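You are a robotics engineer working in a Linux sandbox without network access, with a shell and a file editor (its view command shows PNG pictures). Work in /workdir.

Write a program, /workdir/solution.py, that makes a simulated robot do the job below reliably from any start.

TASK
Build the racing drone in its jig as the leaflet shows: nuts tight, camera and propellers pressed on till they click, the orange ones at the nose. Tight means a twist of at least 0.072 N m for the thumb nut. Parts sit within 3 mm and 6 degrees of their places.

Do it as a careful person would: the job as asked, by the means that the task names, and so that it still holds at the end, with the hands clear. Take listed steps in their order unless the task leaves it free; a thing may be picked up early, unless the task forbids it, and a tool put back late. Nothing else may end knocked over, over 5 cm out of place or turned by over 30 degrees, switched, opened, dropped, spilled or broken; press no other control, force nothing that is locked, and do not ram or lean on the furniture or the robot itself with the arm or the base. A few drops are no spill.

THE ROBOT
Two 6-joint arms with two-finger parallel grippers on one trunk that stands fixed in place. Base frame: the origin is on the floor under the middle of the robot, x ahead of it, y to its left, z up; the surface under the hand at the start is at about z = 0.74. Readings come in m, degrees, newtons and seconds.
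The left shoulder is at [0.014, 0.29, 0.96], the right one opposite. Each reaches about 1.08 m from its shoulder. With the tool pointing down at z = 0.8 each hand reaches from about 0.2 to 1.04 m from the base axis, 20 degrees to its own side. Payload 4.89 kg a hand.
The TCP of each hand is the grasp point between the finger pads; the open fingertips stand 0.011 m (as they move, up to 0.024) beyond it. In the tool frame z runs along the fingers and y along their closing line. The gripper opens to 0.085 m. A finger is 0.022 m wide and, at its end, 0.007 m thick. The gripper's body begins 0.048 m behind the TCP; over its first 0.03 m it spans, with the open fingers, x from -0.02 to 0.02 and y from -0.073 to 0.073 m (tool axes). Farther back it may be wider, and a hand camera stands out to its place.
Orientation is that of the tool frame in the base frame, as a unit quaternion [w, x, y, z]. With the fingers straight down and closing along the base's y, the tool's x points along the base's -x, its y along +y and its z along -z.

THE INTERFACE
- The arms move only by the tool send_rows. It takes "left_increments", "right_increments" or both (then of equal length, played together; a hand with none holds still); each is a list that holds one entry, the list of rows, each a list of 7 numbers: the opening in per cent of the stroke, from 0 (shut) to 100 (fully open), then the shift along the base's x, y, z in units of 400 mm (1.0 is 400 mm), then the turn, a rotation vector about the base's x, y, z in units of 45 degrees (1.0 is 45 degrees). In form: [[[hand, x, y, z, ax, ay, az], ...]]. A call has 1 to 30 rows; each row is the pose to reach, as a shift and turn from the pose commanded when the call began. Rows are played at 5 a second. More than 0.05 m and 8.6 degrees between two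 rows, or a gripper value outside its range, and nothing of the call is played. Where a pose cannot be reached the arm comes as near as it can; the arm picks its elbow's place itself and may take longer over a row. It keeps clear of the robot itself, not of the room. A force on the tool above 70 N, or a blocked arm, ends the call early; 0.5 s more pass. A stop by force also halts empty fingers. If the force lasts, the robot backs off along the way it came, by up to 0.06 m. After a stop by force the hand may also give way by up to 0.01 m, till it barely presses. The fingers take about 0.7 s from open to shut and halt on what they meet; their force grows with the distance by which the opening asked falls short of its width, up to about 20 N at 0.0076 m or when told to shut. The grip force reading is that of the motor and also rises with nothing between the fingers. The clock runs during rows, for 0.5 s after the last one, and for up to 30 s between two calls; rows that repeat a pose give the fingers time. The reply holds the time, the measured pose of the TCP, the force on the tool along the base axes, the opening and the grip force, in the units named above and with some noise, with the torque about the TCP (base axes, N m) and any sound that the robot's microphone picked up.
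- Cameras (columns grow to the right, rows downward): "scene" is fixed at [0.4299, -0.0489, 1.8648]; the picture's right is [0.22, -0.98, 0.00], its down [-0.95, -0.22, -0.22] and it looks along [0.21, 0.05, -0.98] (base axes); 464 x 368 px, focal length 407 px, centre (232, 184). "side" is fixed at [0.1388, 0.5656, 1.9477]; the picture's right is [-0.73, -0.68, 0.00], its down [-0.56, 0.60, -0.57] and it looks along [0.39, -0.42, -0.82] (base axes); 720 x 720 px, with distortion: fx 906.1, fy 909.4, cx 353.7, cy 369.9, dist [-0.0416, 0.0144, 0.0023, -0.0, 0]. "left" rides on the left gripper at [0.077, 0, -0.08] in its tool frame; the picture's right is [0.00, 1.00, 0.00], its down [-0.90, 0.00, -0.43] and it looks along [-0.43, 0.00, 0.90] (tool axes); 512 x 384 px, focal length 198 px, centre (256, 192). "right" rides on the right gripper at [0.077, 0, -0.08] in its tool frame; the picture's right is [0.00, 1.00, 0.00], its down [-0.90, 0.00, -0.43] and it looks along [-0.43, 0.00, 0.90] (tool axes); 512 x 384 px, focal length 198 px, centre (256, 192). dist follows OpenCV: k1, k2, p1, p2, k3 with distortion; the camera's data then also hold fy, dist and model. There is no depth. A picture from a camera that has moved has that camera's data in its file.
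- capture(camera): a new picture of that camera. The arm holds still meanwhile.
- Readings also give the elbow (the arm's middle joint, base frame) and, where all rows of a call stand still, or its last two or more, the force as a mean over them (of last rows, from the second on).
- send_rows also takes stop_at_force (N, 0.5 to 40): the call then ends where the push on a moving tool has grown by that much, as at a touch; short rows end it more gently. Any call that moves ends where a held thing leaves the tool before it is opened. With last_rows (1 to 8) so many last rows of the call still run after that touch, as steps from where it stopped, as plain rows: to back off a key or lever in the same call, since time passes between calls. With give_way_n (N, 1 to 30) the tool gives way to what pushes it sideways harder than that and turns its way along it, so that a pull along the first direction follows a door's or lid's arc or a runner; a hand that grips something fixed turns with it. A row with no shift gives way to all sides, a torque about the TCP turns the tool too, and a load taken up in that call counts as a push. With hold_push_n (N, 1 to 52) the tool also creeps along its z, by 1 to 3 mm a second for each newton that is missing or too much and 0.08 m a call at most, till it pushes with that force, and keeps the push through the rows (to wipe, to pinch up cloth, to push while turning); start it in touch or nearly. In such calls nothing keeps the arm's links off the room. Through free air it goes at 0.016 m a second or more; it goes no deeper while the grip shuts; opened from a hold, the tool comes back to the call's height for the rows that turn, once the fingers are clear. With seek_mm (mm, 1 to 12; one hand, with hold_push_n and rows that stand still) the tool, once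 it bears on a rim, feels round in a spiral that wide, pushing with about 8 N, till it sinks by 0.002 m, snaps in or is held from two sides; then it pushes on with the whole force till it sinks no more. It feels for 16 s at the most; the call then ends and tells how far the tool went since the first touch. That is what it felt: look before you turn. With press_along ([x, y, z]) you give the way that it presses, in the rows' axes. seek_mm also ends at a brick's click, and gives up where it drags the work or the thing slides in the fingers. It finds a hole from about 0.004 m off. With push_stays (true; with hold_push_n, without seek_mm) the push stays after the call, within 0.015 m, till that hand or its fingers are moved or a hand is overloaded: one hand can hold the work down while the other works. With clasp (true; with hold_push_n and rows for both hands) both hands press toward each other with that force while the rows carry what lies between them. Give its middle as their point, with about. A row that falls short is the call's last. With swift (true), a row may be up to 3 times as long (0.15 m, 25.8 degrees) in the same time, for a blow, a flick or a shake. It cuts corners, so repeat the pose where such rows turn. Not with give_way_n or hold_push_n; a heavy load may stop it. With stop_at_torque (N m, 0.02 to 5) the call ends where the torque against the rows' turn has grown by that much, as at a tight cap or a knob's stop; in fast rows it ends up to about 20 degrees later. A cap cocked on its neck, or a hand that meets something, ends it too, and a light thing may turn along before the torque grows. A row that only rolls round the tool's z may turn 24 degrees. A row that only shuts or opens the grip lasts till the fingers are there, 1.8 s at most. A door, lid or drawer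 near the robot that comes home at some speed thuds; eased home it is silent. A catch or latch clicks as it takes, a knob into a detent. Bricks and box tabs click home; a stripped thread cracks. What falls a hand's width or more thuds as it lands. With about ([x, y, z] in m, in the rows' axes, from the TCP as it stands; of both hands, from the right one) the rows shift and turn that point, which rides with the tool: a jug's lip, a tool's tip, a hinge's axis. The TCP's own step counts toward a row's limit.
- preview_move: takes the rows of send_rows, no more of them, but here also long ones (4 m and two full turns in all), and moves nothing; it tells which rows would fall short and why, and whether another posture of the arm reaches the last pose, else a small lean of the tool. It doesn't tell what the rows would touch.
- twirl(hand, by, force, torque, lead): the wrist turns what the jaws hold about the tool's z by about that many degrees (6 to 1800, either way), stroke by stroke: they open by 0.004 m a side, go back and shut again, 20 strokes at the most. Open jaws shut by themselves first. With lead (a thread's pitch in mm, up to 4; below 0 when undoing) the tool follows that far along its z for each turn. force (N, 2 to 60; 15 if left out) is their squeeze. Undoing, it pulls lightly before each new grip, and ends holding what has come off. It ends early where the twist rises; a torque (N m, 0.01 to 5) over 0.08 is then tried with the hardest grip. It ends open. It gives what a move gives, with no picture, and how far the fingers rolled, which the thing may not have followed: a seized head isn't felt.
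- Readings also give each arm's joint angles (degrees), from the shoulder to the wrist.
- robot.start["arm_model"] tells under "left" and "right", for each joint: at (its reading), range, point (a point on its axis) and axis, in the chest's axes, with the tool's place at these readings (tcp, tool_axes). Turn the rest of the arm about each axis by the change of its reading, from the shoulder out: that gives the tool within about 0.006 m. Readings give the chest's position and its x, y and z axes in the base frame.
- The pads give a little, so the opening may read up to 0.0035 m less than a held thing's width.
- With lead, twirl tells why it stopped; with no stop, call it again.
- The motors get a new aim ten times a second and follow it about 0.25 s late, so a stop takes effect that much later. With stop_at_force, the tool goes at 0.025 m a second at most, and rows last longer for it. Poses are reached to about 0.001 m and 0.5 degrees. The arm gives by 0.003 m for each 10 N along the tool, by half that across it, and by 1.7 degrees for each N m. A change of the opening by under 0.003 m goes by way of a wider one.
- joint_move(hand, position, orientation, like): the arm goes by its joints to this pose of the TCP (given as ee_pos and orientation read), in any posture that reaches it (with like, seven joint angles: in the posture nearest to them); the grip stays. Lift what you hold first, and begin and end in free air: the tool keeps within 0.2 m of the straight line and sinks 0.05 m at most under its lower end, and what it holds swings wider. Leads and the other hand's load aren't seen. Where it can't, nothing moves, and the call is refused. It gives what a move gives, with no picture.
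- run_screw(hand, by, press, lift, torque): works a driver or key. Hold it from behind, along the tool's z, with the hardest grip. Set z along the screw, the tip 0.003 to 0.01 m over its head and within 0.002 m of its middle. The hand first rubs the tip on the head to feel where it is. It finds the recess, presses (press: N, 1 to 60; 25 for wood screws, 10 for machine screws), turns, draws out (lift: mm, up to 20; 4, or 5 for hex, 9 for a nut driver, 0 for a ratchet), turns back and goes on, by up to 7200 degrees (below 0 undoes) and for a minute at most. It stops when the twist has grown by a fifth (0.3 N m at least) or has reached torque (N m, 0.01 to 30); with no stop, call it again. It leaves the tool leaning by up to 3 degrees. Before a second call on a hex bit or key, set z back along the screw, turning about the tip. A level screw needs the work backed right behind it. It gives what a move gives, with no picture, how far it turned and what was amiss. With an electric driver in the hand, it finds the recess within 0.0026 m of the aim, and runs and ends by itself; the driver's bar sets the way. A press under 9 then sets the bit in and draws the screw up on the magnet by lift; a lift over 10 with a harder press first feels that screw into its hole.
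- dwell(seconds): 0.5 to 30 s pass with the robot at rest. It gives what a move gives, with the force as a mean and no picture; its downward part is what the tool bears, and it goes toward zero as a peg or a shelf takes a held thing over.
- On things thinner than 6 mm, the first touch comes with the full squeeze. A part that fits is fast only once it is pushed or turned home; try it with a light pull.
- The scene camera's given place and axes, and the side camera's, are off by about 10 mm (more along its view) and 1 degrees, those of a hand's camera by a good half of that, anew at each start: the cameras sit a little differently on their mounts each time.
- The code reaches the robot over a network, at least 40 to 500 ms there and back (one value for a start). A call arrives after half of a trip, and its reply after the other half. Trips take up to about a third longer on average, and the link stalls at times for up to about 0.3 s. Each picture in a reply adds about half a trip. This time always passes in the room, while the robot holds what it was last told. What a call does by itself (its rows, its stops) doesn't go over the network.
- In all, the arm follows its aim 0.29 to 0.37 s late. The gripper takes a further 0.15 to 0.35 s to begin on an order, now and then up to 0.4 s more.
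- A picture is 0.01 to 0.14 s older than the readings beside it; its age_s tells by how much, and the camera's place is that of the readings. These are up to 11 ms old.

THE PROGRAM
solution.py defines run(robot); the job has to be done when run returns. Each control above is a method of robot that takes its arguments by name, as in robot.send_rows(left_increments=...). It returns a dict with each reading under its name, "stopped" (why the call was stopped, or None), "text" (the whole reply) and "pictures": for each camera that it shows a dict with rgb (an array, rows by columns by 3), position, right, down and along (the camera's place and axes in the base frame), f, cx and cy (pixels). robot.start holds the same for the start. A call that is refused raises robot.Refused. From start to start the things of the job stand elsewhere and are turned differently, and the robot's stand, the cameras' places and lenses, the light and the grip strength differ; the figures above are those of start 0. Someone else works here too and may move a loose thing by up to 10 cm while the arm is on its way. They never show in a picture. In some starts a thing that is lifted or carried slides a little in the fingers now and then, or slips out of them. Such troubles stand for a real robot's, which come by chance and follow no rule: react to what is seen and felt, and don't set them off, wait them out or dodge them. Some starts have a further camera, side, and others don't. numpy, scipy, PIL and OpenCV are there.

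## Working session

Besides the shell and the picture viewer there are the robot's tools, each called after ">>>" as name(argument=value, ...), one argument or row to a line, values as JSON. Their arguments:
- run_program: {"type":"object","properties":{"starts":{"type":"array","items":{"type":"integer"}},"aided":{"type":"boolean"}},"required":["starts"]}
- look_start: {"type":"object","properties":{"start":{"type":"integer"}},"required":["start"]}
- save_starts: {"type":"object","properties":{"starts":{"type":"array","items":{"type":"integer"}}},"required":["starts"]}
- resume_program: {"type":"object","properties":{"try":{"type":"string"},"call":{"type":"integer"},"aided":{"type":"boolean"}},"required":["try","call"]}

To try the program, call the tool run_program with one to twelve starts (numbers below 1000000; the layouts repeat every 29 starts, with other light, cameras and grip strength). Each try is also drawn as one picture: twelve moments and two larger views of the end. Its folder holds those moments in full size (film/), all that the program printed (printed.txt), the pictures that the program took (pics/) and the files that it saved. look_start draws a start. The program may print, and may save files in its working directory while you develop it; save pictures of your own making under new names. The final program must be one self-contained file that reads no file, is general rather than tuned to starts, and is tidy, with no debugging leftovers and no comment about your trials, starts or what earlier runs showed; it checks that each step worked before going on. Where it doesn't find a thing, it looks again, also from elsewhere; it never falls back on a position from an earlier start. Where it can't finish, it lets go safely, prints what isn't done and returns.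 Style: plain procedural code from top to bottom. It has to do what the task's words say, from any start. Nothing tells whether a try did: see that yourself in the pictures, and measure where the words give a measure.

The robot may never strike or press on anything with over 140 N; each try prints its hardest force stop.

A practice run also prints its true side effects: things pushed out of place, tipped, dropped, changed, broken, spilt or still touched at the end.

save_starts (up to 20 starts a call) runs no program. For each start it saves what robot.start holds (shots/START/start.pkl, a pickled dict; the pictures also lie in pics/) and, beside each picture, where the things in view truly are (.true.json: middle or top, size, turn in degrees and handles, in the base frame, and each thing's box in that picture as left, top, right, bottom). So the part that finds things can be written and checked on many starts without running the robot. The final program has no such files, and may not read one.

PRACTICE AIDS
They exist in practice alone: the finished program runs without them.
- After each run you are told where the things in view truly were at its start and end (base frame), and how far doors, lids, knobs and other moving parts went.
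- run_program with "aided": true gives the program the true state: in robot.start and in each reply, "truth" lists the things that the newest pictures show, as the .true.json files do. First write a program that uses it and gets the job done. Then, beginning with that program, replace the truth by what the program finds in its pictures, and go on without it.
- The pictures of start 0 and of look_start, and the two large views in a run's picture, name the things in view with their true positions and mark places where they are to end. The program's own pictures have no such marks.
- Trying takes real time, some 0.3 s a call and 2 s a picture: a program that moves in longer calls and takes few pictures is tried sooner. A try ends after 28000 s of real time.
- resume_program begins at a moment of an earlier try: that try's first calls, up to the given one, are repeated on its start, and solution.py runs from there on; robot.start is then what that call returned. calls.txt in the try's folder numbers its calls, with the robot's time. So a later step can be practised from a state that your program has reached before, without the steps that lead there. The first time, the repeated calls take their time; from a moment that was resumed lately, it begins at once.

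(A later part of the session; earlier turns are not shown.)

>>> run_program(
  starts=[116,117,118,120,125,126,127,130,131,133,135,139],
)

```text
start 116: the program ran to its end; ended at 1457 s after 677 calls; force stops 0; side effects: none; picture: runs/019_start116/film.png
truly, at the start (base frame, m): motor arm middle [0.512, 0.198, 0.757], turned -40.0 degrees; motor arm middle [0.931, 0.011, 0.757], turned 73.0 degrees; motor arm middle [0.541, 0.053, 0.757], turned 119.0 degrees; motor arm middle [0.83, 0.197, 0.757], turned -99.0 degrees; speed controller middle [0.595, 0.331, 0.744], turned -158.0 degrees; flight controller middle [0.749, 0.29, 0.744], turned -82.0 degrees; standoff middle [0.755, -0.493, 0.755], turned 158.0 degrees; standoff middle [0.916, -0.085, 0.755], turned 137.0 degrees; standoff middle [0.759, -0.407, 0.755], turned -163.0 degrees; standoff middle [0.631, -0.269, 0.755], turned 124.0 degrees; top plate middle [0.642, -0.458, 0.745], turned 137.0 degrees; push-on propeller middle [0.599, -0.194, 0.748], turned -166.0 degrees; push-on propeller middle [0.788, -0.232, 0.748], turned -87.0 degrees; push-on propeller middle [0.728, -0.237, 0.748], turned -102.0 degrees; push-on propeller middle [0.834, -0.252, 0.748], turned -88.0 degrees; thumb nut middle [0.971, -0.272, 0.745], turned 157.0 degrees
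truly, at the end (base frame, m): motor arm middle [0.821, -0.084, 0.782], turned -45.0 degrees; motor arm middle [0.712, 0.024, 0.782], turned 136.0 degrees; motor arm middle [0.82, 0.025, 0.782], turned 46.0 degrees; motor arm middle [0.713, -0.085, 0.782], turned -134.0 degrees; speed controller middle [0.778, -0.03, 0.776], turned -90.0 degrees; flight controller middle [0.768, -0.03, 0.785], turned -90.0 degrees; standoff middle [0.801, -0.063, 0.786], turned -178.0 degrees; standoff middle [0.733, -0.064, 0.786], turned 133.0 degrees; standoff middle [0.732, 0.004, 0.786], turned -161.0 degrees; standoff middle [0.8, 0.004, 0.786], turned 114.0 degrees; top plate middle [0.767, -0.029, 0.806], turned 90.0 degrees; push-on propeller middle [0.677, 0.058, 0.799], turned 135.0 degrees; push-on propeller middle [0.853, 0.06, 0.799], turned -135.0 degrees; push-on propeller middle [0.679, -0.119, 0.799], turned -135.0 degrees; push-on propeller middle [0.855, -0.118, 0.799], turned -45.0 degrees; thumb nut middle [0.733, -0.064, 0.809], turned 129.0 degrees
MB 191 real 3853 cpu 56 The drone is built.

start 117: the program ran to its end; ended at 1688 s after 715 calls; force stops 0; side effects: none; picture: runs/019_start117/film.png
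truly, at the start (base frame, m): motor arm middle [0.6, 0.128, 0.757], turned -30.0 degrees; motor arm middle [0.702, 0.175, 0.757], turned 85.0 degrees; motor arm middle [0.518, -0.046, 0.757], turned -129.0 degrees; motor arm middle [0.833, 0.122, 0.757], turned -178.0 degrees; speed controller middle [0.67, 0.324, 0.744], turned 146.0 degrees; flight controller middle [0.968, 0.225, 0.744], turned -79.0 degrees; standoff middle [0.865, -0.09, 0.755], turned 24.0 degrees; standoff middle [0.665, -0.212, 0.755], turned -63.0 degrees; standoff middle [0.899, -0.065, 0.755], turned 118.0 degrees; standoff middle [0.681, -0.179, 0.763], turned -80.0 degrees; top plate middle [0.573, -0.297, 0.745], turned -170.0 degrees; push-on propeller middle [0.65, -0.298, 0.748], turned -93.0 degrees; push-on propeller middle [0.747, -0.326, 0.748], turned -82.0 degrees; push-on propeller middle [0.693, -0.31, 0.748], turned -90.0 degrees; push-on propeller middle [0.805, -0.323, 0.748], turned -83.0 degrees; thumb nut middle [0.932, -0.323, 0.745], turned -68.0 degrees
truly, at the end (base frame, m): motor arm middle [0.771, -0.026, 0.782], turned 44.0 degrees; motor arm middle [0.662, -0.025, 0.782], turned 135.0 degrees; motor arm middle [0.771, -0.134, 0.782], turned -45.0 degrees; motor arm middle [0.662, -0.135, 0.782], turned -135.0 degrees; speed controller middle [0.727, -0.08, 0.776], turned -90.0 degrees; flight controller middle [0.717, -0.08, 0.785], turned -90.0 degrees; standoff middle [0.682, -0.114, 0.786], turned 20.0 degrees; standoff middle [0.683, -0.045, 0.786], turned -64.0 degrees; standoff middle [0.75, -0.114, 0.786], turned 122.0 degrees; standoff middle [0.751, -0.046, 0.786], turned -74.0 degrees; top plate middle [0.717, -0.08, 0.806], turned -91.0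 degrees; push-on propeller middle [0.628, -0.168, 0.799], turned -135.0 degrees; push-on propeller middle [0.806, 0.007, 0.799], turned -135.0 degrees; push-on propeller middle [0.629, 0.008, 0.799], turned -45.0 degrees; push-on propeller middle [0.805, -0.168, 0.799], turned -45.0 degrees; thumb nut middle [0.751, -0.046, 0.809], turned -90.0 degrees
MB 194 real 4209 cpu 61 The drone is built.

start 118: the program ran to its end; ended at 1241 s after 585 calls; force stops 0; side effects: none; picture: runs/019_start118/film.png
truly, at the start (base frame, m): motor arm middle [0.589, 0.17, 0.757], turned -76.0 degrees; motor arm middle [0.448, 0.253, 0.757], turned 36.0 degrees; motor arm middle [0.474, 0.122, 0.757], turned 90.0 degrees; motor arm middle [0.698, 0.207, 0.757], turned 178.0 degrees; speed controller middle [0.427, -0.047, 0.744], turned 110.0 degrees; flight controller middle [0.715, 0.27, 0.744], turned 58.0 degrees; standoff middle [0.415, -0.296, 0.755], turned 154.0 degrees; standoff middle [0.466, -0.286, 0.755], turned 125.0 degrees; standoff middle [0.747, -0.485, 0.755], turned -37.0 degrees; standoff middle [0.797, -0.281, 0.755], turned 155.0 degrees; top plate middle [0.47, -0.525, 0.745], turned -96.0 degrees; push-on propeller middle [0.521, -0.357, 0.748], turned -14.0 degrees; push-on propeller middle [0.629, -0.336, 0.748], turned -86.0 degrees; push-on propeller middle [0.561, -0.201, 0.748], turned -2.0 degrees; push-on propeller middle [0.695, -0.286, 0.748], turned -97.0 degrees; thumb nut middle [0.696, -0.409, 0.745], turned 56.0 degrees
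truly, at the end (base frame, m): motor arm middle [0.562, -0.134, 0.782], turned -135.0 degrees; motor arm middle [0.672, -0.134, 0.782], turned -45.0 degrees; motor arm middle [0.671, -0.025, 0.782], turned 45.0 degrees; motor arm middle [0.562, -0.025, 0.782], turned 135.0 degrees; speed controller middle [0.627, -0.079, 0.776], turned -89.0 degrees; flight controller middle [0.617, -0.079, 0.785], turned -89.0 degrees; standoff middle [0.651, -0.045, 0.786], turned 156.0 degrees; standoff middle [0.583, -0.113, 0.786], turned 130.0 degrees; standoff middle [0.651, -0.113, 0.786], turned -43.0 degrees; standoff middle [0.583, -0.046, 0.786], turned 159.0 degrees; top plate middle [0.617, -0.079, 0.806], turned -90.0 degrees; push-on propeller middle [0.529, 0.009, 0.799], turned -45.0 degrees; push-on propeller middle [0.705, -0.167, 0.799], turned -45.0 degrees; push-on propeller middle [0.529, -0.168, 0.799], turned 45.0 degrees; push-on propeller middle [0.705, 0.009, 0.799], turned -135.0 degrees; thumb nut middle [0.651, -0.045, 0.809], turned 29.0 degrees
MB 194 real 3715 cpu 48 The drone is built.

start 120: the program ran to its end; ended at 1320 s after 641 calls; force stops 0; side effects: none; picture: runs/019_start120/film.png
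truly, at the start (base frame, m): motor arm middle [0.934, 0.402, 0.757], turned 33.0 degrees; motor arm middle [0.837, 0.215, 0.757], turned 76.0 degrees; motor arm middle [0.567, 0.302, 0.757], turned 105.0 degrees; motor arm middle [0.88, 0.039, 0.757], turned 75.0 degrees; speed controller middle [0.721, 0.397, 0.744], turned 7.0 degrees; flight controller middle [0.831, 0.461, 0.744], turned 45.0 degrees; standoff middle [0.74, -0.052, 0.763], turned -156.0 degrees; standoff middle [0.931, -0.362, 0.755], turned 65.0 degrees; standoff middle [0.931, -0.298, 0.755], turned -26.0 degrees; standoff middle [0.633, -0.12, 0.755], turned 165.0 degrees; top plate middle [0.611, -0.368, 0.745], turned 25.0 degrees; push-on propeller middle [0.513, -0.174, 0.748], turned -166.0 degrees; push-on propeller middle [0.746, -0.198, 0.748], turned -91.0 degrees; push-on propeller middle [0.598, -0.267, 0.748], turned 9.0 degrees; push-on propeller middle [0.708, -0.259, 0.748], turned -92.0 degrees; thumb nut middle [0.925, -0.23, 0.745], turned -74.0 degrees
truly, at the end (base frame, m): motor arm middle [0.77, -0.034, 0.782], turned -46.0 degrees; motor arm middle [0.662, -0.034, 0.782], turned -135.0 degrees; motor arm middle [0.663, 0.075, 0.782], turned 135.0 degrees; motor arm middle [0.772, 0.074, 0.782], turned 44.0 degrees; speed controller middle [0.727, 0.02, 0.776], turned -90.0 degrees; flight controller middle [0.717, 0.02, 0.785], turned -90.0 degrees; standoff middle [0.751, 0.054, 0.786], turned -146.0 degrees; standoff middle [0.75, -0.013, 0.786], turned 65.0 degrees; standoff middle [0.684, 0.055, 0.786], turned -26.0 degrees; standoff middle [0.682, -0.013, 0.786], turned 174.0 degrees; top plate middle [0.717, 0.021, 0.806], turned 89.0 degrees; push-on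 propeller middle [0.628, -0.068, 0.799], turned -135.0 degrees; push-on propeller middle [0.804, -0.068, 0.799], turned -45.0 degrees; push-on propeller middle [0.63, 0.109, 0.799], turned -45.0 degrees; push-on propeller middle [0.806, 0.107, 0.799], turned -135.0 degrees; thumb nut middle [0.751, 0.054, 0.809], turned -92.0 degrees
MB 191 real 3772 cpu 52 The drone is built.

start 125: the program ran to its end; ended at 530 s after 297 calls; force stops 0; side effects: none; picture: runs/019_start125/film.png
truly, at the start (base frame, m): motor arm middle [0.854, 0.05, 0.757], turned 104.0 degrees; motor arm middle [0.913, 0.398, 0.757], turned 174.0 degrees; motor arm middle [0.527, 0.008, 0.757], turned 63.0 degrees; motor arm middle [0.502, 0.16, 0.757], turned 47.0 degrees; speed controller middle [0.727, 0.302, 0.744], turned -88.0 degrees; flight controller middle [0.795, 0.179, 0.744], turned 48.0 degrees; standoff middle [0.576, -0.112, 0.755], turned -87.0 degrees; standoff middle [0.88, -0.306, 0.765], turned -81.0 degrees; standoff middle [0.949, -0.249, 0.755], turned -164.0 degrees; standoff middle [0.481, -0.198, 0.755], turned -131.0 degrees; top plate middle [0.728, -0.456, 0.745], turned 8.0 degrees; push-on propeller middle [0.585, -0.256, 0.748], turned -86.0 degrees; push-on propeller middle [0.749, -0.263, 0.748], turned -98.0 degrees; push-on propeller middle [0.663, -0.282, 0.748], turned -94.0 degrees; push-on propeller middle [0.798, -0.251, 0.748], turned -90.0 degrees; thumb nut middle [0.766, -0.366, 0.745], turned 33.0 degrees
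truly, at the end (base frame, m): motor arm middle [0.663, 0.024, 0.782], turned 135.0 degrees; motor arm middle [0.662, -0.085, 0.782], turned -135.0 degrees; motor arm middle [0.772, 0.024, 0.782], turned 45.0 degrees; motor arm middle [0.771, -0.084, 0.782], turned -45.0 degrees; speed controller middle [0.726, -0.03, 0.775], turned -90.0 degrees; flight controller middle [0.717, -0.03, 0.784], turned -90.0 degrees; standoff middle [0.683, 0.004, 0.786], turned -87.0 degrees; standoff middle [0.682, -0.064, 0.786], turned -73.0 degrees; standoff middle [0.923, -0.24, 0.746], turned 161.0 degrees; standoff middle [0.75, 0.004, 0.786], turned -131.0 degrees; top plate middle [0.728, -0.456, 0.745], turned 8.0 degrees; push-on propeller middle [0.585, -0.256, 0.748], turned -86.0 degrees; push-on propeller middle [0.749, -0.263, 0.748], turned -98.0 degrees; push-on propeller middle [0.663, -0.282, 0.748], turned -94.0 degrees; push-on propeller middle [0.798, -0.251, 0.748], turned -90.0 degrees; thumb nut middle [0.766, -0.366, 0.745], turned 33.0 degrees
MB 191 real 711 cpu 31 Not done: standoff not put on; top plate not put on; nut not put on; nut not put on; nut not put on; nut not put on; teal propeller not put on; teal propeller not put on; orange propeller not put on; orange propeller not put on

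start 126: the program ran to its end; ended at 1036 s after 561 calls; force stops 0; side effects: none; picture: runs/019_start126/film.png
truly, at the start (base frame, m): motor arm middle [0.652, 0.413, 0.757], turned -71.0 degrees; motor arm middle [0.8, 0.371, 0.757], turned -102.0 degrees; motor arm middle [0.778, -0.002, 0.757], turned 71.0 degrees; motor arm middle [0.538, 0.345, 0.757], turned -68.0 degrees; speed controller middle [0.437, 0.135, 0.744], turned -147.0 degrees; flight controller middle [0.532, 0.23, 0.744], turned 76.0 degrees; standoff middle [0.532, -0.207, 0.755], turned 158.0 degrees; standoff middle [0.53, -0.167, 0.755], turned -168.0 degrees; standoff middle [0.594, 0.086, 0.763], turned -150.0 degrees; standoff middle [0.703, -0.377, 0.755], turned -160.0 degrees; top plate middle [0.581, -0.43, 0.745], turned -160.0 degrees; push-on propeller middle [0.473, -0.313, 0.748], turned 68.0 degrees; push-on propeller middle [0.652, -0.198, 0.748], turned -96.0 degrees; push-on propeller middle [0.478, -0.076, 0.748], turned -89.0 degrees; push-on propeller middle [0.698, -0.234, 0.748], turned -84.0 degrees; thumb nut middle [0.609, -0.322, 0.745], turned -108.0 degrees
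truly, at the end (base frame, m): motor arm middle [0.562, 0.074, 0.782], turned 136.0 degrees; motor arm middle [0.562, -0.034, 0.782], turned -135.0 degrees; motor arm middle [0.671, 0.075, 0.782], turned 45.0 degrees; motor arm middle [0.672, -0.034, 0.782], turned -44.0 degrees; speed controller middle [0.627, 0.021, 0.775], turned -89.0 degrees; flight controller middle [0.617, 0.021, 0.784], turned -89.0 degrees; standoff middle [0.582, -0.014, 0.786], turned 158.0 degrees; standoff middle [0.583, 0.054, 0.786], turned -160.0 degrees; standoff middle [0.651, 0.055, 0.786], turned -155.0 degrees; standoff middle [0.651, -0.014, 0.786], turned -159.0 degrees; top plate middle [0.616, 0.021, 0.806], turned -90.0 degrees; push-on propeller middle [0.473, -0.313, 0.748], turned 68.0 degrees; push-on propeller middle [0.652, -0.198, 0.748], turned -96.0 degrees; push-on propeller middle [0.478, -0.076, 0.748], turned -89.0 degrees; push-on propeller middle [0.698, -0.234, 0.748], turned -84.0 degrees; thumb nut middle [0.651, 0.055, 0.809], turned 161.0 degrees
MB 191 real 3100 cpu 67 Not done: nut not put on; teal propeller not put on; teal propeller not put on; orange propeller not put on; orange propeller not put on

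start 127: the program ran to its end; ended at 1424 s after 607 calls; force stops 0; side effects: none; picture: runs/019_start127/film.png
truly, at the start (base frame, m): motor arm middle [0.603, 0.285, 0.757], turned 93.0 degrees; motor arm middle [0.499, 0.277, 0.757], turned -23.0 degrees; motor arm middle [0.734, 0.437, 0.757], turned -171.0 degrees; motor arm middle [0.767, 0.274, 0.757], turned 99.0 degrees; speed controller middle [0.679, 0.239, 0.744], turned -57.0 degrees; flight controller middle [0.852, 0.346, 0.744], turned -80.0 degrees; standoff middle [0.863, -0.285, 0.755], turned 180.0 degrees; standoff middle [0.719, -0.049, 0.763], turned 39.0 degrees; standoff middle [0.62, -0.055, 0.763], turned -16.0 degrees; standoff middle [0.822, 0.003, 0.755], turned -79.0 degrees; top plate middle [0.521, -0.376, 0.745], turned -14.0 degrees; push-on propeller middle [0.479, -0.124, 0.748], turned 64.0 degrees; push-on propeller middle [0.685, -0.226, 0.748], turned -90.0 degrees; push-on propeller middle [0.619, -0.2, 0.748], turned 57.0 degrees; push-on propeller middle [0.747, -0.219, 0.748], turned 85.0 degrees; thumb nut middle [0.632, -0.335, 0.745], turned 168.0 degrees
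truly, at the end (base frame, m): motor arm middle [0.613, -0.034, 0.782], turned -135.0 degrees; motor arm middle [0.72, -0.035, 0.782], turned -46.0 degrees; motor arm middle [0.612, 0.074, 0.782], turned 135.0 degrees; motor arm middle [0.721, 0.074, 0.782], turned 44.0 degrees; speed controller middle [0.677, 0.02, 0.776], turned -90.0 degrees; flight controller middle [0.667, 0.02, 0.785], turned -90.0 degrees; standoff middle [0.7, -0.014, 0.786], turned -176.0 degrees; standoff middle [0.633, 0.054, 0.786], turned 38.0 degrees; standoff middle [0.701, 0.054, 0.786], turned -26.0 degrees; standoff middle [0.633, -0.014, 0.786], turned -85.0 degrees; top plate middle [0.667, 0.02, 0.806], turned -90.0 degrees; push-on propeller middle [0.578, 0.108, 0.799], turned 135.0 degrees; push-on propeller middle [0.755, 0.107, 0.799], turned -135.0 degrees; push-on propeller middle [0.579, -0.068, 0.799], turned 45.0 degrees; push-on propeller middle [0.754, -0.069, 0.799], turned 135.0 degrees; thumb nut middle [0.633, 0.054, 0.809], turned 156.0 degrees
MB 190 real 3958 cpu 53 The drone is built.

start 130: the program ran to its end; ended at 1361 s after 673 calls; force stops 0; side effects: none; picture: runs/019_start130/film.png
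truly, at the start (base frame, m): motor arm middle [0.652, 0.242, 0.757], turned -27.0 degrees; motor arm middle [0.371, 0.129, 0.757], turned -13.0 degrees; motor arm middle [0.74, 0.426, 0.757], turned -177.0 degrees; motor arm middle [0.796, 0.177, 0.757], turned 88.0 degrees; speed controller middle [0.878, 0.388, 0.744], turned 139.0 degrees; flight controller middle [0.533, 0.342, 0.744], turned -107.0 degrees; standoff middle [0.533, -0.281, 0.755], turned -175.0 degrees; standoff middle [0.707, -0.063, 0.763], turned 28.0 degrees; standoff middle [0.602, -0.308, 0.755], turned -82.0 degrees; standoff middle [0.71, -0.11, 0.755], turned -160.0 degrees; top plate middle [0.482, -0.155, 0.745], turned 162.0 degrees; push-on propeller middle [0.603, -0.178, 0.748], turned -83.0 degrees; push-on propeller middle [0.704, -0.23, 0.748], turned -85.0 degrees; push-on propeller middle [0.653, -0.172, 0.748], turned -99.0 degrees; push-on propeller middle [0.752, -0.225, 0.748], turned -95.0 degrees; thumb nut middle [0.864, -0.234, 0.745], turned -97.0 degrees
truly, at the end (base frame, m): motor arm middle [0.612, 0.074, 0.782], turned 135.0 degrees; motor arm middle [0.721, -0.034, 0.782], turned -45.0 degrees; motor arm middle [0.612, -0.034, 0.782], turned -135.0 degrees; motor arm middle [0.72, 0.075, 0.782], turned 46.0 degrees; speed controller middle [0.676, 0.021, 0.776], turned -90.0 degrees; flight controller middle [0.666, 0.021, 0.785], turned -90.0 degrees; standoff middle [0.632, 0.054, 0.786], turned 180.0 degrees; standoff middle [0.7, 0.054, 0.786], turned 35.0 degrees; standoff middle [0.701, -0.014, 0.786], turned -66.0 degrees; standoff middle [0.632, -0.014, 0.786], turned -158.0 degrees; top plate middle [0.667, 0.02, 0.806], turned 90.0 degrees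; push-on propeller middle [0.578, 0.108, 0.799], turned -45.0 degrees; push-on propeller middle [0.755, -0.068, 0.799], turned -46.0 degrees; push-on propeller middle [0.578, -0.068, 0.799], turned -136.0 degrees; push-on propeller middle [0.753, 0.11, 0.799], turned -135.0 degrees; thumb nut middle [0.633, -0.014, 0.809], turned -122.0 degrees
MB 192 real 3700 cpu 54 The drone is built.

start 131: the program ran to its end; ended at 1321 s after 659 calls; force stops 0; side effects: none; picture: runs/019_start131/film.png
truly, at the start (base frame, m): motor arm middle [0.553, 0.21, 0.757], turned -49.0 degrees; motor arm middle [0.434, 0.375, 0.757], turned -38.0 degrees; motor arm middle [0.825, 0.048, 0.757], turned -73.0 degrees; motor arm middle [0.774, 0.245, 0.757], turned 84.0 degrees; speed controller middle [0.688, 0.322, 0.744], turned 0.0 degrees; flight controller middle [0.558, 0.328, 0.744], turned -131.0 degrees; standoff middle [0.738, -0.064, 0.763], turned 172.0 degrees; standoff middle [0.623, -0.356, 0.758], turned 75.0 degrees; standoff middle [0.751, -0.311, 0.755], turned -126.0 degrees; standoff middle [0.781, -0.206, 0.755], turned -32.0 degrees; top plate middle [0.659, -0.34, 0.745], turned -84.0 degrees; push-on propeller middle [0.522, -0.327, 0.748], turned 79.0 degrees; push-on propeller middle [0.684, -0.193, 0.748], turned -90.0 degrees; push-on propeller middle [0.544, -0.099, 0.748], turned -63.0 degrees; push-on propeller middle [0.739, -0.174, 0.748], turned -88.0 degrees; thumb nut middle [0.738, -0.298, 0.745], turned -86.0 degrees
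truly, at the end (base frame, m): motor arm middle [0.612, 0.075, 0.782], turned 136.0 degrees; motor arm middle [0.721, -0.034, 0.782], turned -45.0 degrees; motor arm middle [0.612, -0.034, 0.782], turned -136.0 degrees; motor arm middle [0.721, 0.074, 0.782], turned 45.0 degrees; speed controller middle [0.677, 0.02, 0.776], turned -90.0 degrees; flight controller middle [0.667, 0.02, 0.785], turned -90.0 degrees; standoff middle [0.701, 0.054, 0.786], turned 167.0 degrees; standoff middle [0.633, 0.055, 0.786], turned 81.0 degrees; standoff middle [0.7, -0.014, 0.786], turned -131.0 degrees; standoff middle [0.632, -0.014, 0.786], turned -27.0 degrees; top plate middle [0.667, 0.021, 0.806], turned -90.0 degrees; push-on propeller middle [0.578, -0.067, 0.799], turned 45.0 degrees; push-on propeller middle [0.755, 0.108, 0.799], turned -135.0 degrees; push-on propeller middle [0.578, 0.108, 0.799], turned -45.0 degrees; push-on propeller middle [0.754, -0.068, 0.799], turned -45.0 degrees; thumb nut middle [0.701, 0.054, 0.809], turned -108.0 degrees
MB 192 real 3618 cpu 59 The drone is built.

start 133: the program ran to its end; ended at 1421 s after 623 calls; force stops 0; side effects: none; picture: runs/019_start133/film.png
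truly, at the start (base frame, m): motor arm middle [0.72, 0.275, 0.757], turned -171.0 degrees; motor arm middle [0.495, 0.11, 0.757], turned -101.0 degrees; motor arm middle [0.753, 0.362, 0.757], turned 166.0 degrees; motor arm middle [0.435, 0.255, 0.757], turned 112.0 degrees; speed controller middle [0.582, 0.355, 0.744], turned -75.0 degrees; flight controller middle [0.611, 0.161, 0.744], turned 115.0 degrees; standoff middle [0.844, -0.251, 0.755], turned -160.0 degrees; standoff middle [0.74, 0.153, 0.755], turned -84.0 degrees; standoff middle [0.917, -0.266, 0.755], turned -50.0 degrees; standoff middle [0.578, -0.371, 0.755], turned -86.0 degrees; top plate middle [0.488, -0.386, 0.745], turned -157.0 degrees; push-on propeller middle [0.425, -0.16, 0.748], turned -79.0 degrees; push-on propeller middle [0.645, -0.217, 0.748], turned -100.0 degrees; push-on propeller middle [0.555, -0.228, 0.748], turned -63.0 degrees; push-on propeller middle [0.71, -0.22, 0.748], turned -85.0 degrees; thumb nut middle [0.677, -0.312, 0.745], turned -63.0 degrees
truly, at the end (base frame, m): motor arm middle [0.672, -0.034, 0.782], turned -45.0 degrees; motor arm middle [0.563, 0.075, 0.782], turned 135.0 degrees; motor arm middle [0.563, -0.034, 0.782], turned -135.0 degrees; motor arm middle [0.672, 0.075, 0.782], turned 46.0 degrees; speed controller middle [0.627, 0.02, 0.776], turned -90.0 degrees; flight controller middle [0.617, 0.02, 0.785], turned -90.0 degrees; standoff middle [0.584, -0.014, 0.786], turned -155.0 degrees; standoff middle [0.652, 0.054, 0.786], turned -79.0 degrees; standoff middle [0.651, -0.014, 0.786], turned -49.0 degrees; standoff middle [0.583, 0.054, 0.786], turned -81.0 degrees; top plate middle [0.617, 0.02, 0.806], turned -90.0 degrees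; push-on propeller middle [0.53, -0.068, 0.799], turned -135.0 degrees; push-on propeller middle [0.705, 0.109, 0.799], turned -135.0 degrees; push-on propeller middle [0.529, 0.109, 0.799], turned -45.0 degrees; push-on propeller middle [0.705, -0.068, 0.799], turned -45.0 degrees; thumb nut middle [0.583, 0.054, 0.809], turned -47.0 degrees
MB 193 real 3937 cpu 55 The drone is built.

start 135: the program ran to its end; ended at 1350 s after 677 calls; force stops 0; side effects: none; picture: runs/019_start135/film.png
truly, at the start (base frame, m): motor arm middle [0.593, 0.168, 0.757], turned 10.0 degrees; motor arm middle [0.488, 0.271, 0.757], turned 30.0 degrees; motor arm middle [1.01, 0.299, 0.757], turned 173.0 degrees; motor arm middle [0.946, 0.466, 0.757], turned -88.0 degrees; speed controller middle [0.884, 0.356, 0.744], turned 16.0 degrees; flight controller middle [0.76, 0.196, 0.744], turned 43.0 degrees; standoff middle [0.869, -0.285, 0.765], turned -67.0 degrees; standoff middle [0.746, -0.467, 0.755], turned -124.0 degrees; standoff middle [0.733, -0.05, 0.763], turned 13.0 degrees; standoff middle [0.75, -0.306, 0.755], turned 14.0 degrees; top plate middle [0.707, -0.373, 0.745], turned 94.0 degrees; push-on propeller middle [0.577, -0.209, 0.748], turned 48.0 degrees; push-on propeller middle [0.75, -0.174, 0.748], turned -82.0 degrees; push-on propeller middle [0.688, -0.177, 0.748], turned -91.0 degrees; push-on propeller middle [0.797, -0.207, 0.748], turned -93.0 degrees; thumb nut middle [0.941, -0.274, 0.745], turned 152.0 degrees
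truly, at the end (base frame, m): motor arm middle [0.772, -0.034, 0.782], turned -45.0 degrees; motor arm middle [0.771, 0.074, 0.782], turned 45.0 degrees; motor arm middle [0.663, 0.074, 0.782], turned 136.0 degrees; motor arm middle [0.663, -0.035, 0.782], turned -135.0 degrees; speed controller middle [0.728, 0.02, 0.776], turned -90.0 degrees; flight controller middle [0.718, 0.02, 0.785], turned -90.0 degrees; standoff middle [0.683, -0.014, 0.786], turned -68.0 degrees; standoff middle [0.751, -0.014, 0.786], turned -127.0 degrees; standoff middle [0.751, 0.054, 0.786], turned 21.0 degrees; standoff middle [0.684, 0.054, 0.786], turned 23.0 degrees; top plate middle [0.718, 0.02, 0.806], turned 90.0 degrees; push-on propeller middle [0.629, -0.069, 0.799], turned 45.0 degrees; push-on propeller middle [0.806, -0.068, 0.799], turned -45.0 degrees; push-on propeller middle [0.629, 0.107, 0.799], turned -45.0 degrees; push-on propeller middle [0.805, 0.108, 0.799], turned -135.0 degrees; thumb nut middle [0.683, 0.054, 0.809], turned 115.0 degrees
MB 191 real 3741 cpu 60 The drone is built.

start 139: the program ran to its end; ended at 1527 s after 737 calls; force stops 0; side effects: none; picture: runs/019_start139/film.png
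truly, at the start (base frame, m): motor arm middle [0.557, 0.153, 0.757], turned 24.0 degrees; motor arm middle [0.602, 0.269, 0.757], turned -9.0 degrees; motor arm middle [0.882, 0.367, 0.757], turned 163.0 degrees; motor arm middle [0.906, 0.215, 0.757], turned -75.0 degrees; speed controller middle [0.617, 0.352, 0.744], turned 65.0 degrees; flight controller middle [0.745, 0.176, 0.744], turned -109.0 degrees; standoff middle [0.69, -0.391, 0.755], turned 70.0 degrees; standoff middle [0.826, -0.324, 0.746], turned -85.0 degrees; standoff middle [0.611, -0.361, 0.755], turned -97.0 degrees; standoff middle [0.806, -0.051, 0.763], turned 122.0 degrees; top plate middle [0.763, -0.328, 0.745], turned -88.0 degrees; push-on propeller middle [0.652, -0.181, 0.748], turned -79.0 degrees; push-on propeller middle [0.791, -0.194, 0.748], turned -88.0 degrees; push-on propeller middle [0.716, -0.188, 0.748], turned -76.0 degrees; push-on propeller middle [0.852, -0.185, 0.748], turned 85.0 degrees; thumb nut middle [0.867, -0.309, 0.745], turned 77.0 degrees
truly, at the end (base frame, m): motor arm middle [0.821, 0.074, 0.782], turned 45.0 degrees; motor arm middle [0.822, -0.034, 0.782], turned -44.0 degrees; motor arm middle [0.711, 0.074, 0.782], turned 136.0 degrees; motor arm middle [0.713, -0.035, 0.782], turned -135.0 degrees; speed controller middle [0.777, 0.019, 0.776], turned -89.0 degrees; flight controller middle [0.767, 0.019, 0.785], turned -89.0 degrees; standoff middle [0.733, 0.054, 0.786], turned 73.0 degrees; standoff middle [0.801, -0.014, 0.786], turned -22.0 degrees; standoff middle [0.733, -0.015, 0.786], turned -107.0 degrees; standoff middle [0.801, 0.054, 0.786], turned 113.0 degrees; top plate middle [0.766, 0.02, 0.806], turned -90.0 degrees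; push-on propeller middle [0.677, 0.107, 0.799], turned -45.0 degrees; push-on propeller middle [0.856, -0.067, 0.799], turned -45.0 degrees; push-on propeller middle [0.679, -0.069, 0.799], turned -135.0 degrees; push-on propeller middle [0.855, 0.108, 0.799], turned 46.0 degrees; thumb nut middle [0.801, 0.053, 0.809], turned 32.0 degrees
MB 190 real 3912 cpu 57 The drone is built.
```

```bash
cd /workdir; awk '/built 8 /{f=1} f' runs/019_start125/out.txt | cut -c1-200 | tail -60; head -1 runs/019_start125/out.txt
```

```text
CHECKPOINT 235 built 8 cpu 26
MOVE standoff right final 9 [ 576.23 -111.62  739.8     0.  ] tool [ 0.  0. -0.] -> [682.85   3.91 770.2   -0.06] [-0.06 -0.   -0.  ]
  examine standoff [0.88 0.88] [ 576.57 -112.36  739.8     0.  ] 0.88 moved [ 0.33 -0.73  0.  ] raw 0.0
  examine standoff [0.95 0.95] [ 576.56 -112.26  739.8     0.  ] 0.91 moved [-0.    0.09  0.  ] raw -0.5
  #243 t=439.7 r=2 shut: err [ 0.54  0.26 -0.5 ] F [-0.4 -0.4 -0.2] T [0.01, -0.01, 0.01] gap 11.8
  load False [0.23 0.1  0.49] [-0.17 -1.66  0.03] 1.0 px 0.52
  load True [-0.    0.07 -0.18] [-0.    1.    0.06] 0.67 px 0.34
  #251 t=450.4 r=2 settled: err [-0.08 -0.21 -0.1 ] F [ 0.8 -0.6  0. ] T [-0.01, 0.01, -0.02] gap 11.8
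  #253 t=457.0 r=5 touch 0.7 side [ 0.12 -0.21]: err [0. 0. 0.] F [-0.8 -0.2  0.2] T [0.04, -0.02, 0.0] gap 11.8 stopped in row 4 (right hand): FORCE
  seated [0.15 1.25 0.   0.03] 0.53 0.43
CHECKPOINT 256 built 9 cpu 28
MOVE standoff right final 11 [ 880.22 -306.04  751.27   -5.  ] tool [-5. -0. -0.] -> [682.78 -64.09 770.2   -0.06] [-0.06 -0.   -0.  ]
  examine standoff [0.78 0.78] [ 879.91 -305.89  751.27   -5.  ] 0.78 moved [-0.31  0.15  0.  ] raw 11.5
  examine standoff [0.51 0.51] [ 880.44 -306.35  749.41   -5.  ] 0.66 moved [ 0.53 -0.46 -1.86] raw 9.6
  #266 t=476.9 r=2 shut: err [ 0.46  0.05 -0.31] F [0. 0. 1.] T [-0.01, 0.0, 0.02] gap 11.5
  load False [-0.1   0.08  0.14] [-0.33 -0.92 -0.  ] 1.0 px 0.39
  load True [-0.09 -0.44  0.14] [0.51 0.6  0.11] 0.8 px 0.88
  #275 t=490.0 r=2 settled: err [ 0.26 -0.31  0.61] F [ 0.   0.8 -0.1] T [0.01, -0.01, -0.02] gap 11.5
  #277 t=496.5 r=10 touch 0.3 side [-0.24 -0.31]: err [0. 0. 0.] F [ 0.6 -0.4 -0.1] T [-0.01, -0.03, -0.01] gap 11.5 stopped in row 3 (right hand): FORCE
  seated [0.47 0.66 0.   0.07] 0.55 0.41
CHECKPOINT 280 built 10 cpu 29
MOVE standoff right final 20 [ 948.88 -248.82  739.8    -5.  ] tool [-5.   -0.7  -7.97] -> [750.78 -64.16 770.2   -0.06] [-0.06 -0.01 -8.  ]
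  examine standoff [0.93 0.93] [ 949.48 -248.36  739.8    -5.  ] 0.95 moved [0.6  0.46 0.  ] raw 0.0
  examine standoff [0.99 0.99] [ 949.46 -248.49  739.8    -5.  ] 0.97 moved [-0.03 -0.13  0.  ] raw -0.5
  #290 t=517.0 r=2 shut: err [ 0.07 -0.4   0.11] F [-0.4  0.5 -0.2] T [0.0, 0.02, 0.01] gap 11.2
  load False [-0.28 -0.    0.52] [ 0.01 -1.16  0.01] 1.0 px 0.4
  #293 t=521.0 r=3 LOST: err [0. 0. 0.] F [-0.9  0.3 -0.5] T [-0.06, -0.03, -0.01] gap 0.0 stopped in row 9 (right hand): the held thing left the tool; the commanded pose is now the measured one
  hunt standoff [ 807.6 -114.4] True
NO MOVE [array([ 917.96, -254.93,  745.82,   70.89])]
Not done: standoff not put on; top plate not put on; nut not put on; nut not put on; nut not put on; nut not put on; teal propeller not put on; teal propeller not put on; orange propeller not put on; 
jig [716.81 -30.13 740.    -0.06] stock [('top plate', 0.9), ('arm', 0.76), ('arm', 0.78), ('arm', 0.8), ('arm', 0.67), ('speed controller', 0.79), ('camera', 0.76), ('orange propeller', 0.81), ('orange propeller', 0.83), ('teal propeller', 0.95), ('teal propeller', 0.97), ('standoff', 0.86), ('standoff', 0.81), ('standoff', 0.88), ('standoff', 0.55), ('nut', 0.84), ('nut', 0.75), ('nut', 0.6), ('nut', 0.77), ('flight controller', 0.55)]
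```

```bash
cd /workdir; head -1 runs/019_start126/out.txt; grep -n "MOVE nut" runs/019_start126/out.txt | cut -c1-160;  awk '/built 15 /{f=1} f' runs/019_start126/out.txt | cut -c1-200 | head -70
```

```text
jig [616.87  20.14 740.     0.06] stock [('top plate', 0.72), ('arm', 0.67), ('arm', 0.62), ('arm', 0.66), ('arm', 0.65), ('speed controller', 0.67), ('camera', 0.64), ('orange propeller', 0.74), ('orange propeller', 0.9), ('teal propeller', 0.94), ('teal propeller', 0.95), ('standoff', 0.67), ('standoff', 0.72), ('standoff', 0.68), ('standoff', 0.83), ('nut', 0.73), ('nut', 0.75), ('nut', 0.58), ('nut', 0.66), ('flight controller', 0.34)]
160:MOVE nut right final 11 [ 608.35 -322.37  739.3     0.  ] tool [15.  0. -0.] -> [650.83  54.18 803.7    0.06] [15.06  0.   -0.  ]
177:MOVE nut right final 13 [ 770.16 -357.19  739.3    -5.  ] tool [-125.   -0.    0.] -> [582.83  54.1  803.7   30.06] [-89.94  -0.    -0.  ]
183:MOVE nut right final 19 [ 859.5  -223.67  739.3     0.  ] tool [60.  0. -0.] -> [582.83  54.1  803.7   30.06] [90.06  0.    0.  ]
186:MOVE nut right final 10 [ 924.47 -261.69  739.3     5.  ] tool [65.  0. -0.] -> [582.83  54.1  803.7   30.06] [90.06  0.    0.  ]
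202:MOVE nut right final 12 [ 762.63 -312.67  739.3    -5.  ] tool [-110.   -0.    0.] -> [582.9  -13.9  803.7    0.06] [-104.94   -0.      0.  ]
204:MOVE nut right aside 32 [ 749.8  -457.22  739.3     5.  ] tool [-100.    -23.64    4.17] -> [ 552. -130.  740.   30.] [-75.   -23.18  -6.21]
211:MOVE nut right final 9 [ 552. -130.  740.   30.] tool [-90.  -0.   0.] -> [582.9  -13.9  803.7   30.06] [-89.94  -0.    -0.  ]
228:MOVE nut right final 12 [ 763.6  -315.23  739.3     5.  ] tool [-115.   -0.    0.] -> [650.9  -13.82 803.7   30.06] [-89.94  -0.    -0.  ]
231:MOVE nut right final 10 [ 763.1  -311.52  739.3     0.  ] tool [-105.   -0.    0.] -> [650.9  -13.82 803.7   15.06] [-89.94  -0.    -0.  ]
234:MOVE nut right final 10 [ 763.28 -311.84  739.3     0.  ] tool [-105.   -0.    0.] -> [650.9  -13.82 803.7   15.06] [-89.94  -0.    -0.  ]
246:MOVE nut right final 8 [ 552. -130.  740.   30.] tool [-75.  -0.  -0.] -> [650.9  -13.82 803.7   30.06] [-74.94  -0.    -0.  ]
249:MOVE nut right final 10 [ 551.15 -129.62  739.3    -5.  ] tool [-95.  -0.   0.] -> [650.9  -13.82 803.7    0.06] [-89.94  -0.    -0.  ]
263:MOVE nut right aside 70 [649.53 -49.27 747.1    0.  ] tool [ 45.    33.94 -33.94] -> [468.  26. 740.   0.] [ 45.    33.94 -33.94]
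268:MOVE nut right aside 70 [651.31 -49.52 747.1    0.  ] tool [ 45.    33.94 -33.94] -> [468.  26. 740.   0.] [ 45.    33.94 -33.94]
CHECKPOINT 474 built 15 cpu 46
  hunt nut [616.87  20.14] True
MOVE nut right final 12 [ 763.6  -315.23  739.3     5.  ] tool [-115.   -0.    0.] -> [650.9  -13.82 803.7   30.06] [-89.94  -0.    -0.  ]
  examine nut [0.32 0.32] [ 763.02 -314.42  739.3     5.  ] 0.26 moved [-0.58  0.81  0.  ] raw 0.0
  hunt nut [ 763.6  -315.23] True
MOVE nut right final 10 [ 763.1  -311.52  739.3     0.  ] tool [-105.   -0.    0.] -> [650.9  -13.82 803.7   15.06] [-89.94  -0.    -0.  ]
  examine nut [0.26 0.26] [ 765.52 -311.87  739.3     0.  ] 0.21 moved [ 2.43 -0.35  0.  ] raw 0.0
  hunt nut [ 763.1  -311.52] True
MOVE nut right final 10 [ 763.28 -311.84  739.3     0.  ] tool [-105.   -0.    0.] -> [650.9  -13.82 803.7   15.06] [-89.94  -0.    -0.  ]
  examine nut [0.75 0.75] [ 762.25 -311.99  739.3     0.  ] 0.74 moved [-1.04 -0.15  0.  ] raw 0.0
  examine nut [0.61 0.67] [ 762.99 -311.77  739.3     0.  ] 0.67 moved [0.74 0.21 0.  ] raw 1.3
  #491 t=901.1 r=2 shut: err [0.21 0.37 0.43] F [ 0.4 -0.1 -0.2] T [0.02, 0.0, -0.01] gap 17.4
  load False [-1.4  -0.21  0.19] [ 0.04 -0.28 -0.07] 0.33 px 1.81
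  load True [-0.19 -0.07  0.61] [-0.01 -0.32  0.13] 0.43 px 0.4
  #500 t=913.8 r=2 settled: err [ 0.2  -0.29  0.5 ] F [-0.3  0.9 -0.6] T [0.01, 0.0, 0.01] gap 17.4
  #501 t=915.8 r=9 touch 5.4 side [0.4  0.11]: err [0. 0. 0.] F [ 0.3 -0.8  0.3] T [0.0, -0.02, 0.01] gap 17.4 stopped in row 7 (right hand): FORCE
  #502 t=933.6 r=208 seek -4.0 side [-6.8   4.61]: err [0. 0. 0.] F [-2.1  1.3  7.5] T [0.0, 0.07, 0.0] gap 17.4 the right tool went since the first touch: [-0.0071, 0.0046, -0.009]
  #502 t=933.6 r=208 NOT ON: err [0. 0. 0.] F [-2.1  1.3  7.5] T [0.0, 0.07, 0.0] gap 17.4 the right tool went since the first touch: [-0.0071, 0.0046, -0.009]
  load True [-0.68 -0.04  0.47] [-0.   -0.25  0.07] 0.5 px 0.47
  #507 t=941.9 r=3 put down -0.6: err [0. 0. 0.] F [ 0.2 -0.2  0.3] T [0.0, -0.01, -0.02] gap 17.4 stopped in row 10 (right hand): FORCE
MOVE nut right final 8 [ 552. -130.  740.   30.] tool [-75.  -0.  -0.] -> [650.9  -13.82 803.7   30.06] [-74.94  -0.    -0.  ]
  examine nut [0.17 0.17] [ 552.47 -131.87  739.3    30.  ] 0.12 moved [ 0.47 -1.87 -0.7 ] raw 0.7
  hunt nut [ 552. -130.] True
MOVE nut right final 10 [ 551.15 -129.62  739.3    -5.  ] tool [-95.  -0.   0.] -> [650.9  -13.82 803.7    0.06] [-89.94  -0.    -0.  ]
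  examine nut [0.71 0.71] [ 550.36 -130.49  739.3    -5.  ] 0.71 moved [-0.79 -0.88  0.  ] raw 0.0
  examine nut [0.75 0.75] [ 551.1  -130.22  739.3    -5.  ] 0.71 moved [0.74 0.27 0.  ] raw 1.6
  #520 t=960.9 r=2 shut: err [-0.3   0.52  0.53] F [ 0.4  0.4 -0.7] T [0.0, -0.01, -0.03] gap 14.8
  load False [ 0.63  0.01 -0.9 ] [ 0.   -0.16 -0.  ] 1.0 px 0.15
  load True [ 0.63  0.02 -0.5 ] [-0.    0.13  0.  ] 1.0 px 0.37
  #529 t=972.7 r=2 settled: err [0.1  0.03 0.4 ] F [ 0.8  0.  -0.8] T [0.01, 0.0, 0.01] gap 14.8
  #530 t=975.7 r=12 touch 1.3 side [-0.7   0.13]: err [0. 0. 0.] F [-0.3  0.4  0.6] T [0.03, -0.02, 0.02] gap 14.3 stopped in row 12 (right hand): FORCE
  #533 t=980.3 r=15 stroke [654.4 -14.7 834. ]: err [0. 0. 0.] F [ 2.3 -0.3 -0.4] T [-0.04, -0.07, -0.14] gap 20.2 stopped in row 6 (right hand): the torque grew by the amount asked; the commanded pos
  seated [-0.08 -0.17  0.   -0.02] 0.09 -0.3
  seated [-1.04  0.02  0.   -0.03] 0.36 -0.3
  NOT SEATED
  hunt nut [684.8 -33.7] True
  hunt nut [692. 202.] True
MOVE nut right aside 70 [649.53 -49.27 747.1    0.  ] tool [ 45.    33.94 -33.94] -> [468.  26. 740.   0.] [ 45.    33.94 -33.94]
  examine nut [-0.3 -0.3] [642.79 -58.37 747.1    0.  ] -0.3 moved [-6.74 -9.1   0.  ] raw 0.0
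  hunt nut [649.53 -49.27] True
  hunt nut [ 512. -238.] True
  hunt nut [692. 202.] True
MOVE nut right aside 70 [651.31 -49.52 747.1    0.  ] tool [ 45.    33.94 -33.94] -> [468.  26. 740.   0.] [ 45.    33.94 -33.94]
  examine nut [-0.3 -0.3] [653.71 -67.12 747.1    0.  ] -0.3 moved [  2.4 -17.6   0. ] raw 0.0
  hunt nut [651.31 -49.52] True
  hunt nut [ 512. -238.] True
NO MOVE [array([704.49,  94.07, 747.1 ,   5.  ])]
Not done: nut not put on; teal propeller not put on; teal propeller not put on; orange propeller not put on; orange propeller not put on
```

```bash
cd /workdir; sed -n '175,228p' runs/019_start126/out.txt | grep -v stroke | cut -c1-200; cat dev/pics.py; python3 dev/pics.py 019_start126 484-500
```

```text
  seated [-0.07 -0.3   0.   -0.  ] 0.41 0.85
CHECKPOINT 380 built 13 cpu 40
MOVE nut right final 13 [ 770.16 -357.19  739.3    -5.  ] tool [-125.   -0.    0.] -> [582.83  54.1  803.7   30.06] [-89.94  -0.    -0.  ]
  examine nut [0.82 0.82] [ 770.12 -357.97  739.3    -5.  ] 0.82 moved [-0.04 -0.78  0.  ] raw 0.0
  examine nut [0.87 0.87] [ 769.89 -357.7   739.3    -5.  ] 0.84 moved [-0.22  0.27  0.  ] raw -0.1
  #388 t=671.3 r=2 shut: err [ 0.31  0.5  -0.57] F [-0.7  0.1 -0.3] T [0.01, 0.01, 0.04] gap 13.9
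  load False [ 0.2  -0.02  0.1 ] [-0.   -0.01  0.01] 1.0 px 0.4
  #391 t=675.0 r=3 LOST: err [0. 0. 0.] F [ 0.6 -1.9 -1.2] T [0.2, 0.09, -0.01] gap 0.0 stopped in row 10 (right hand): the held thing left the tool; the commanded pose is now the measured one
MOVE nut right final 19 [ 859.5  -223.67  739.3     0.  ] tool [60.  0. -0.] -> [582.83  54.1  803.7   30.06] [90.06  0.    0.  ]
  examine nut [0.87 0.87] [ 859.74 -223.75  739.3     0.  ] 0.88 moved [ 0.24 -0.08  0.  ] raw 0.0
  examine nut [-1.   -0.95] [ 859.74 -223.75  739.3     0.  ] -0.06 moved [-0. -0.  0.] raw -1.4
MOVE nut right final 10 [ 924.47 -261.69  739.3     5.  ] tool [65.  0. -0.] -> [582.83  54.1  803.7   30.06] [90.06  0.    0.  ]
  examine nut [0.87 0.87] [ 926.51 -263.13  739.3     5.  ] 0.86 moved [ 2.04 -1.44  0.  ] raw 0.0
  examine nut [0.83 0.83] [ 925.99 -263.11  739.3     5.  ] 0.84 moved [-0.52  0.01  0.  ] raw 0.5
  #407 t=701.1 r=2 shut: err [ 0.11 -0.59  0.13] F [-0.2  0.  -0.7] T [0.0, 0.02, 0.03] gap 13.9
  load False [ 0.35 -0.09 -0.42] [ 0.01 -0.32  0.05] 1.0 px 0.16
  load True [ 0.27  0.14 -1.38] [-0.01 -0.52 -0.02] 1.0 px 1.21
  #416 t=714.5 r=2 settled: err [ 0.27  0.38 -0.5 ] F [0.  0.4 0.1] T [0.01, -0.02, -0.02] gap 13.9
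  #417 t=717.4 r=14 touch 0.2 side [ 0.47 -0.32]: err [0. 0. 0.] F [-0.3  0.4 -0.1] T [-0.02, -0.01, 0.04] gap 13.9 stopped in row 12 (right hand): FORCE
  seated [0.21 0.56 0.   0.04] 0.59 0.82
CHECKPOINT 428 built 14 cpu 43
MOVE nut right final 12 [ 762.63 -312.67  739.3    -5.  ] tool [-110.   -0.    0.] -> [582.9  -13.9  803.7    0.06] [-104.94   -0.      0.  ]
  examine nut [0.27 0.28] [ 765.51 -312.24  739.3    -5.  ] 0.22 moved [2.87 0.43 0.  ] raw 0.0
MOVE nut right aside 32 [ 749.8  -457.22  739.3     5.  ] tool [-100.    -23.64    4.17] -> [ 552. -130.  740.   30.] [-75.   -23.18  -6.21]
  examine nut [0.83 0.84] [ 750.05 -456.95  739.3     5.  ] 0.82 moved [0.24 0.27 0.  ] raw 0.0
  examine nut [0.86 0.86] [ 749.78 -457.05  739.3     5.  ] 0.84 moved [-0.26 -0.1   0.  ] raw 0.6
  #439 t=787.0 r=3 shut: err [-0.79 -0.13  0.48] F [-1.1 -0.3  0. ] T [0.05, 0.01, -0.01] gap 13.6
  load False [-0.32  0.02 -0.68] [ 0.01 -1.43  0.11] 1.0 px 1.08
  load True [-0.2   0.02  0.36] [0.01 0.29 0.07] 1.0 px 0.09
  #444 t=795.3 r=5 put down -0.6: err [0. 0. 0.] F [ 0.1  0.  -0.3] T [-0.01, -0.01, -0.01] gap 13.6 stopped in row 11 (right hand): FORCE
MOVE nut right final 9 [ 552. -130.  740.   30.] tool [-90.  -0.   0.] -> [582.9  -13.9  803.7   30.06] [-89.94  -0.    -0.  ]
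  examine nut [0.79 0.79] [ 550.98 -129.7   739.3    30.  ] 0.8 moved [-1.02  0.3  -0.7 ] raw 0.7
  examine nut [0.87 0.87] [ 551.11 -129.65  739.3    30.  ] 0.83 moved [0.14 0.05 0.  ] raw -0.1
  #453 t=809.3 r=2 shut: err [-0.11 -0.45 -0.27] F [-0.6 -0.6 -1. ] T [0.03, 0.01, 0.0] gap 14.6
  load False [-0.68  0.11  0.42] [-0.02 -0.2   0.05] 1.0 px 0.55
  load True [-0.19 -0.04  0.23] [-0.01  0.    0.01] 1.0 px 0.09
  #462 t=821.1 r=2 settled: err [ 0.39 -0.36  0.5 ] F [ 0.1  0.8 -0.8] T [0.01, 0.0, -0.01] gap 14.6
  #463 t=824.4 r=23 touch 0.1 side [ 0.19 -0.66]: err [0. 0. 0.] F [-0.5  0.   1.1] T [0.0, 0.02, -0.01] gap 14.6 stopped in row 14 (right hand): FORCE
  seated [-0.2  -0.85  0.    0.23] 0.86 0.86
CHECKPOINT 474 built 15 cpu 46
  hunt nut [616.87  20.14] True
MOVE nut right final 12 [ 763.6  -315.23  739.3     5.  ] tool [-115.   -0.    0.] -> [650.9  -13.82 803.7   30.06] [-89.94  -0.    -0.  ]
"""pics.py RUN n1 n2 ... : montage of captures with call number in given ranges (a-b) or tag match; crop=x0,y0,x1,y1 z=zoom"""
import sys; sys.path.insert(0,'/workdir/dev')
from sol import *
run=sys.argv[1]; sel=[a for a in sys.argv[2:] if '=' not in a]; o=dict(a.split('=') for a in sys.argv[2:] if '=' in a)
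ims=[]
for r in run.split(','):
  L=load(r); n=0; t=''
  for name,kw,rep in L:
    if name=='start': continue
    if name=='tag': t=rep; continue
    n+=1
    if name=='capture':
        ok=any((int(s.split('-')[0])<=n<=int(s.split('-')[-1])) if s[0].isdigit() else t.startswith(s) for s in sel)
        if ok:
            im=np.ascontiguousarray(rep['pictures'][kw['camera']]['rgb'][:,:,::-1])
            if 'crop' in o: x0,y0,x1,y1=map(int,o['crop'].split(',')); im=im[y0:y1,x0:x1]
            z=float(o.get('z',1)); im=cv2.resize(im,None,fx=z,fy=z,interpolation=cv2.INTER_CUBIC)
            cv2.putText(im,f'{r[-2:]} {n} {t}',(3,14),0,0.45,(0,255,255),1); ims.append(im)
        t=''
c=int(o.get('c',3))
while len(ims)%c: ims.append(ims[0]*0)
cv2.imwrite('/workdir/tmp/p.png',np.vstack([np.hstack(ims[i:i+c]) for i in range(0,len(ims),c)])); print(len(ims))
6
```

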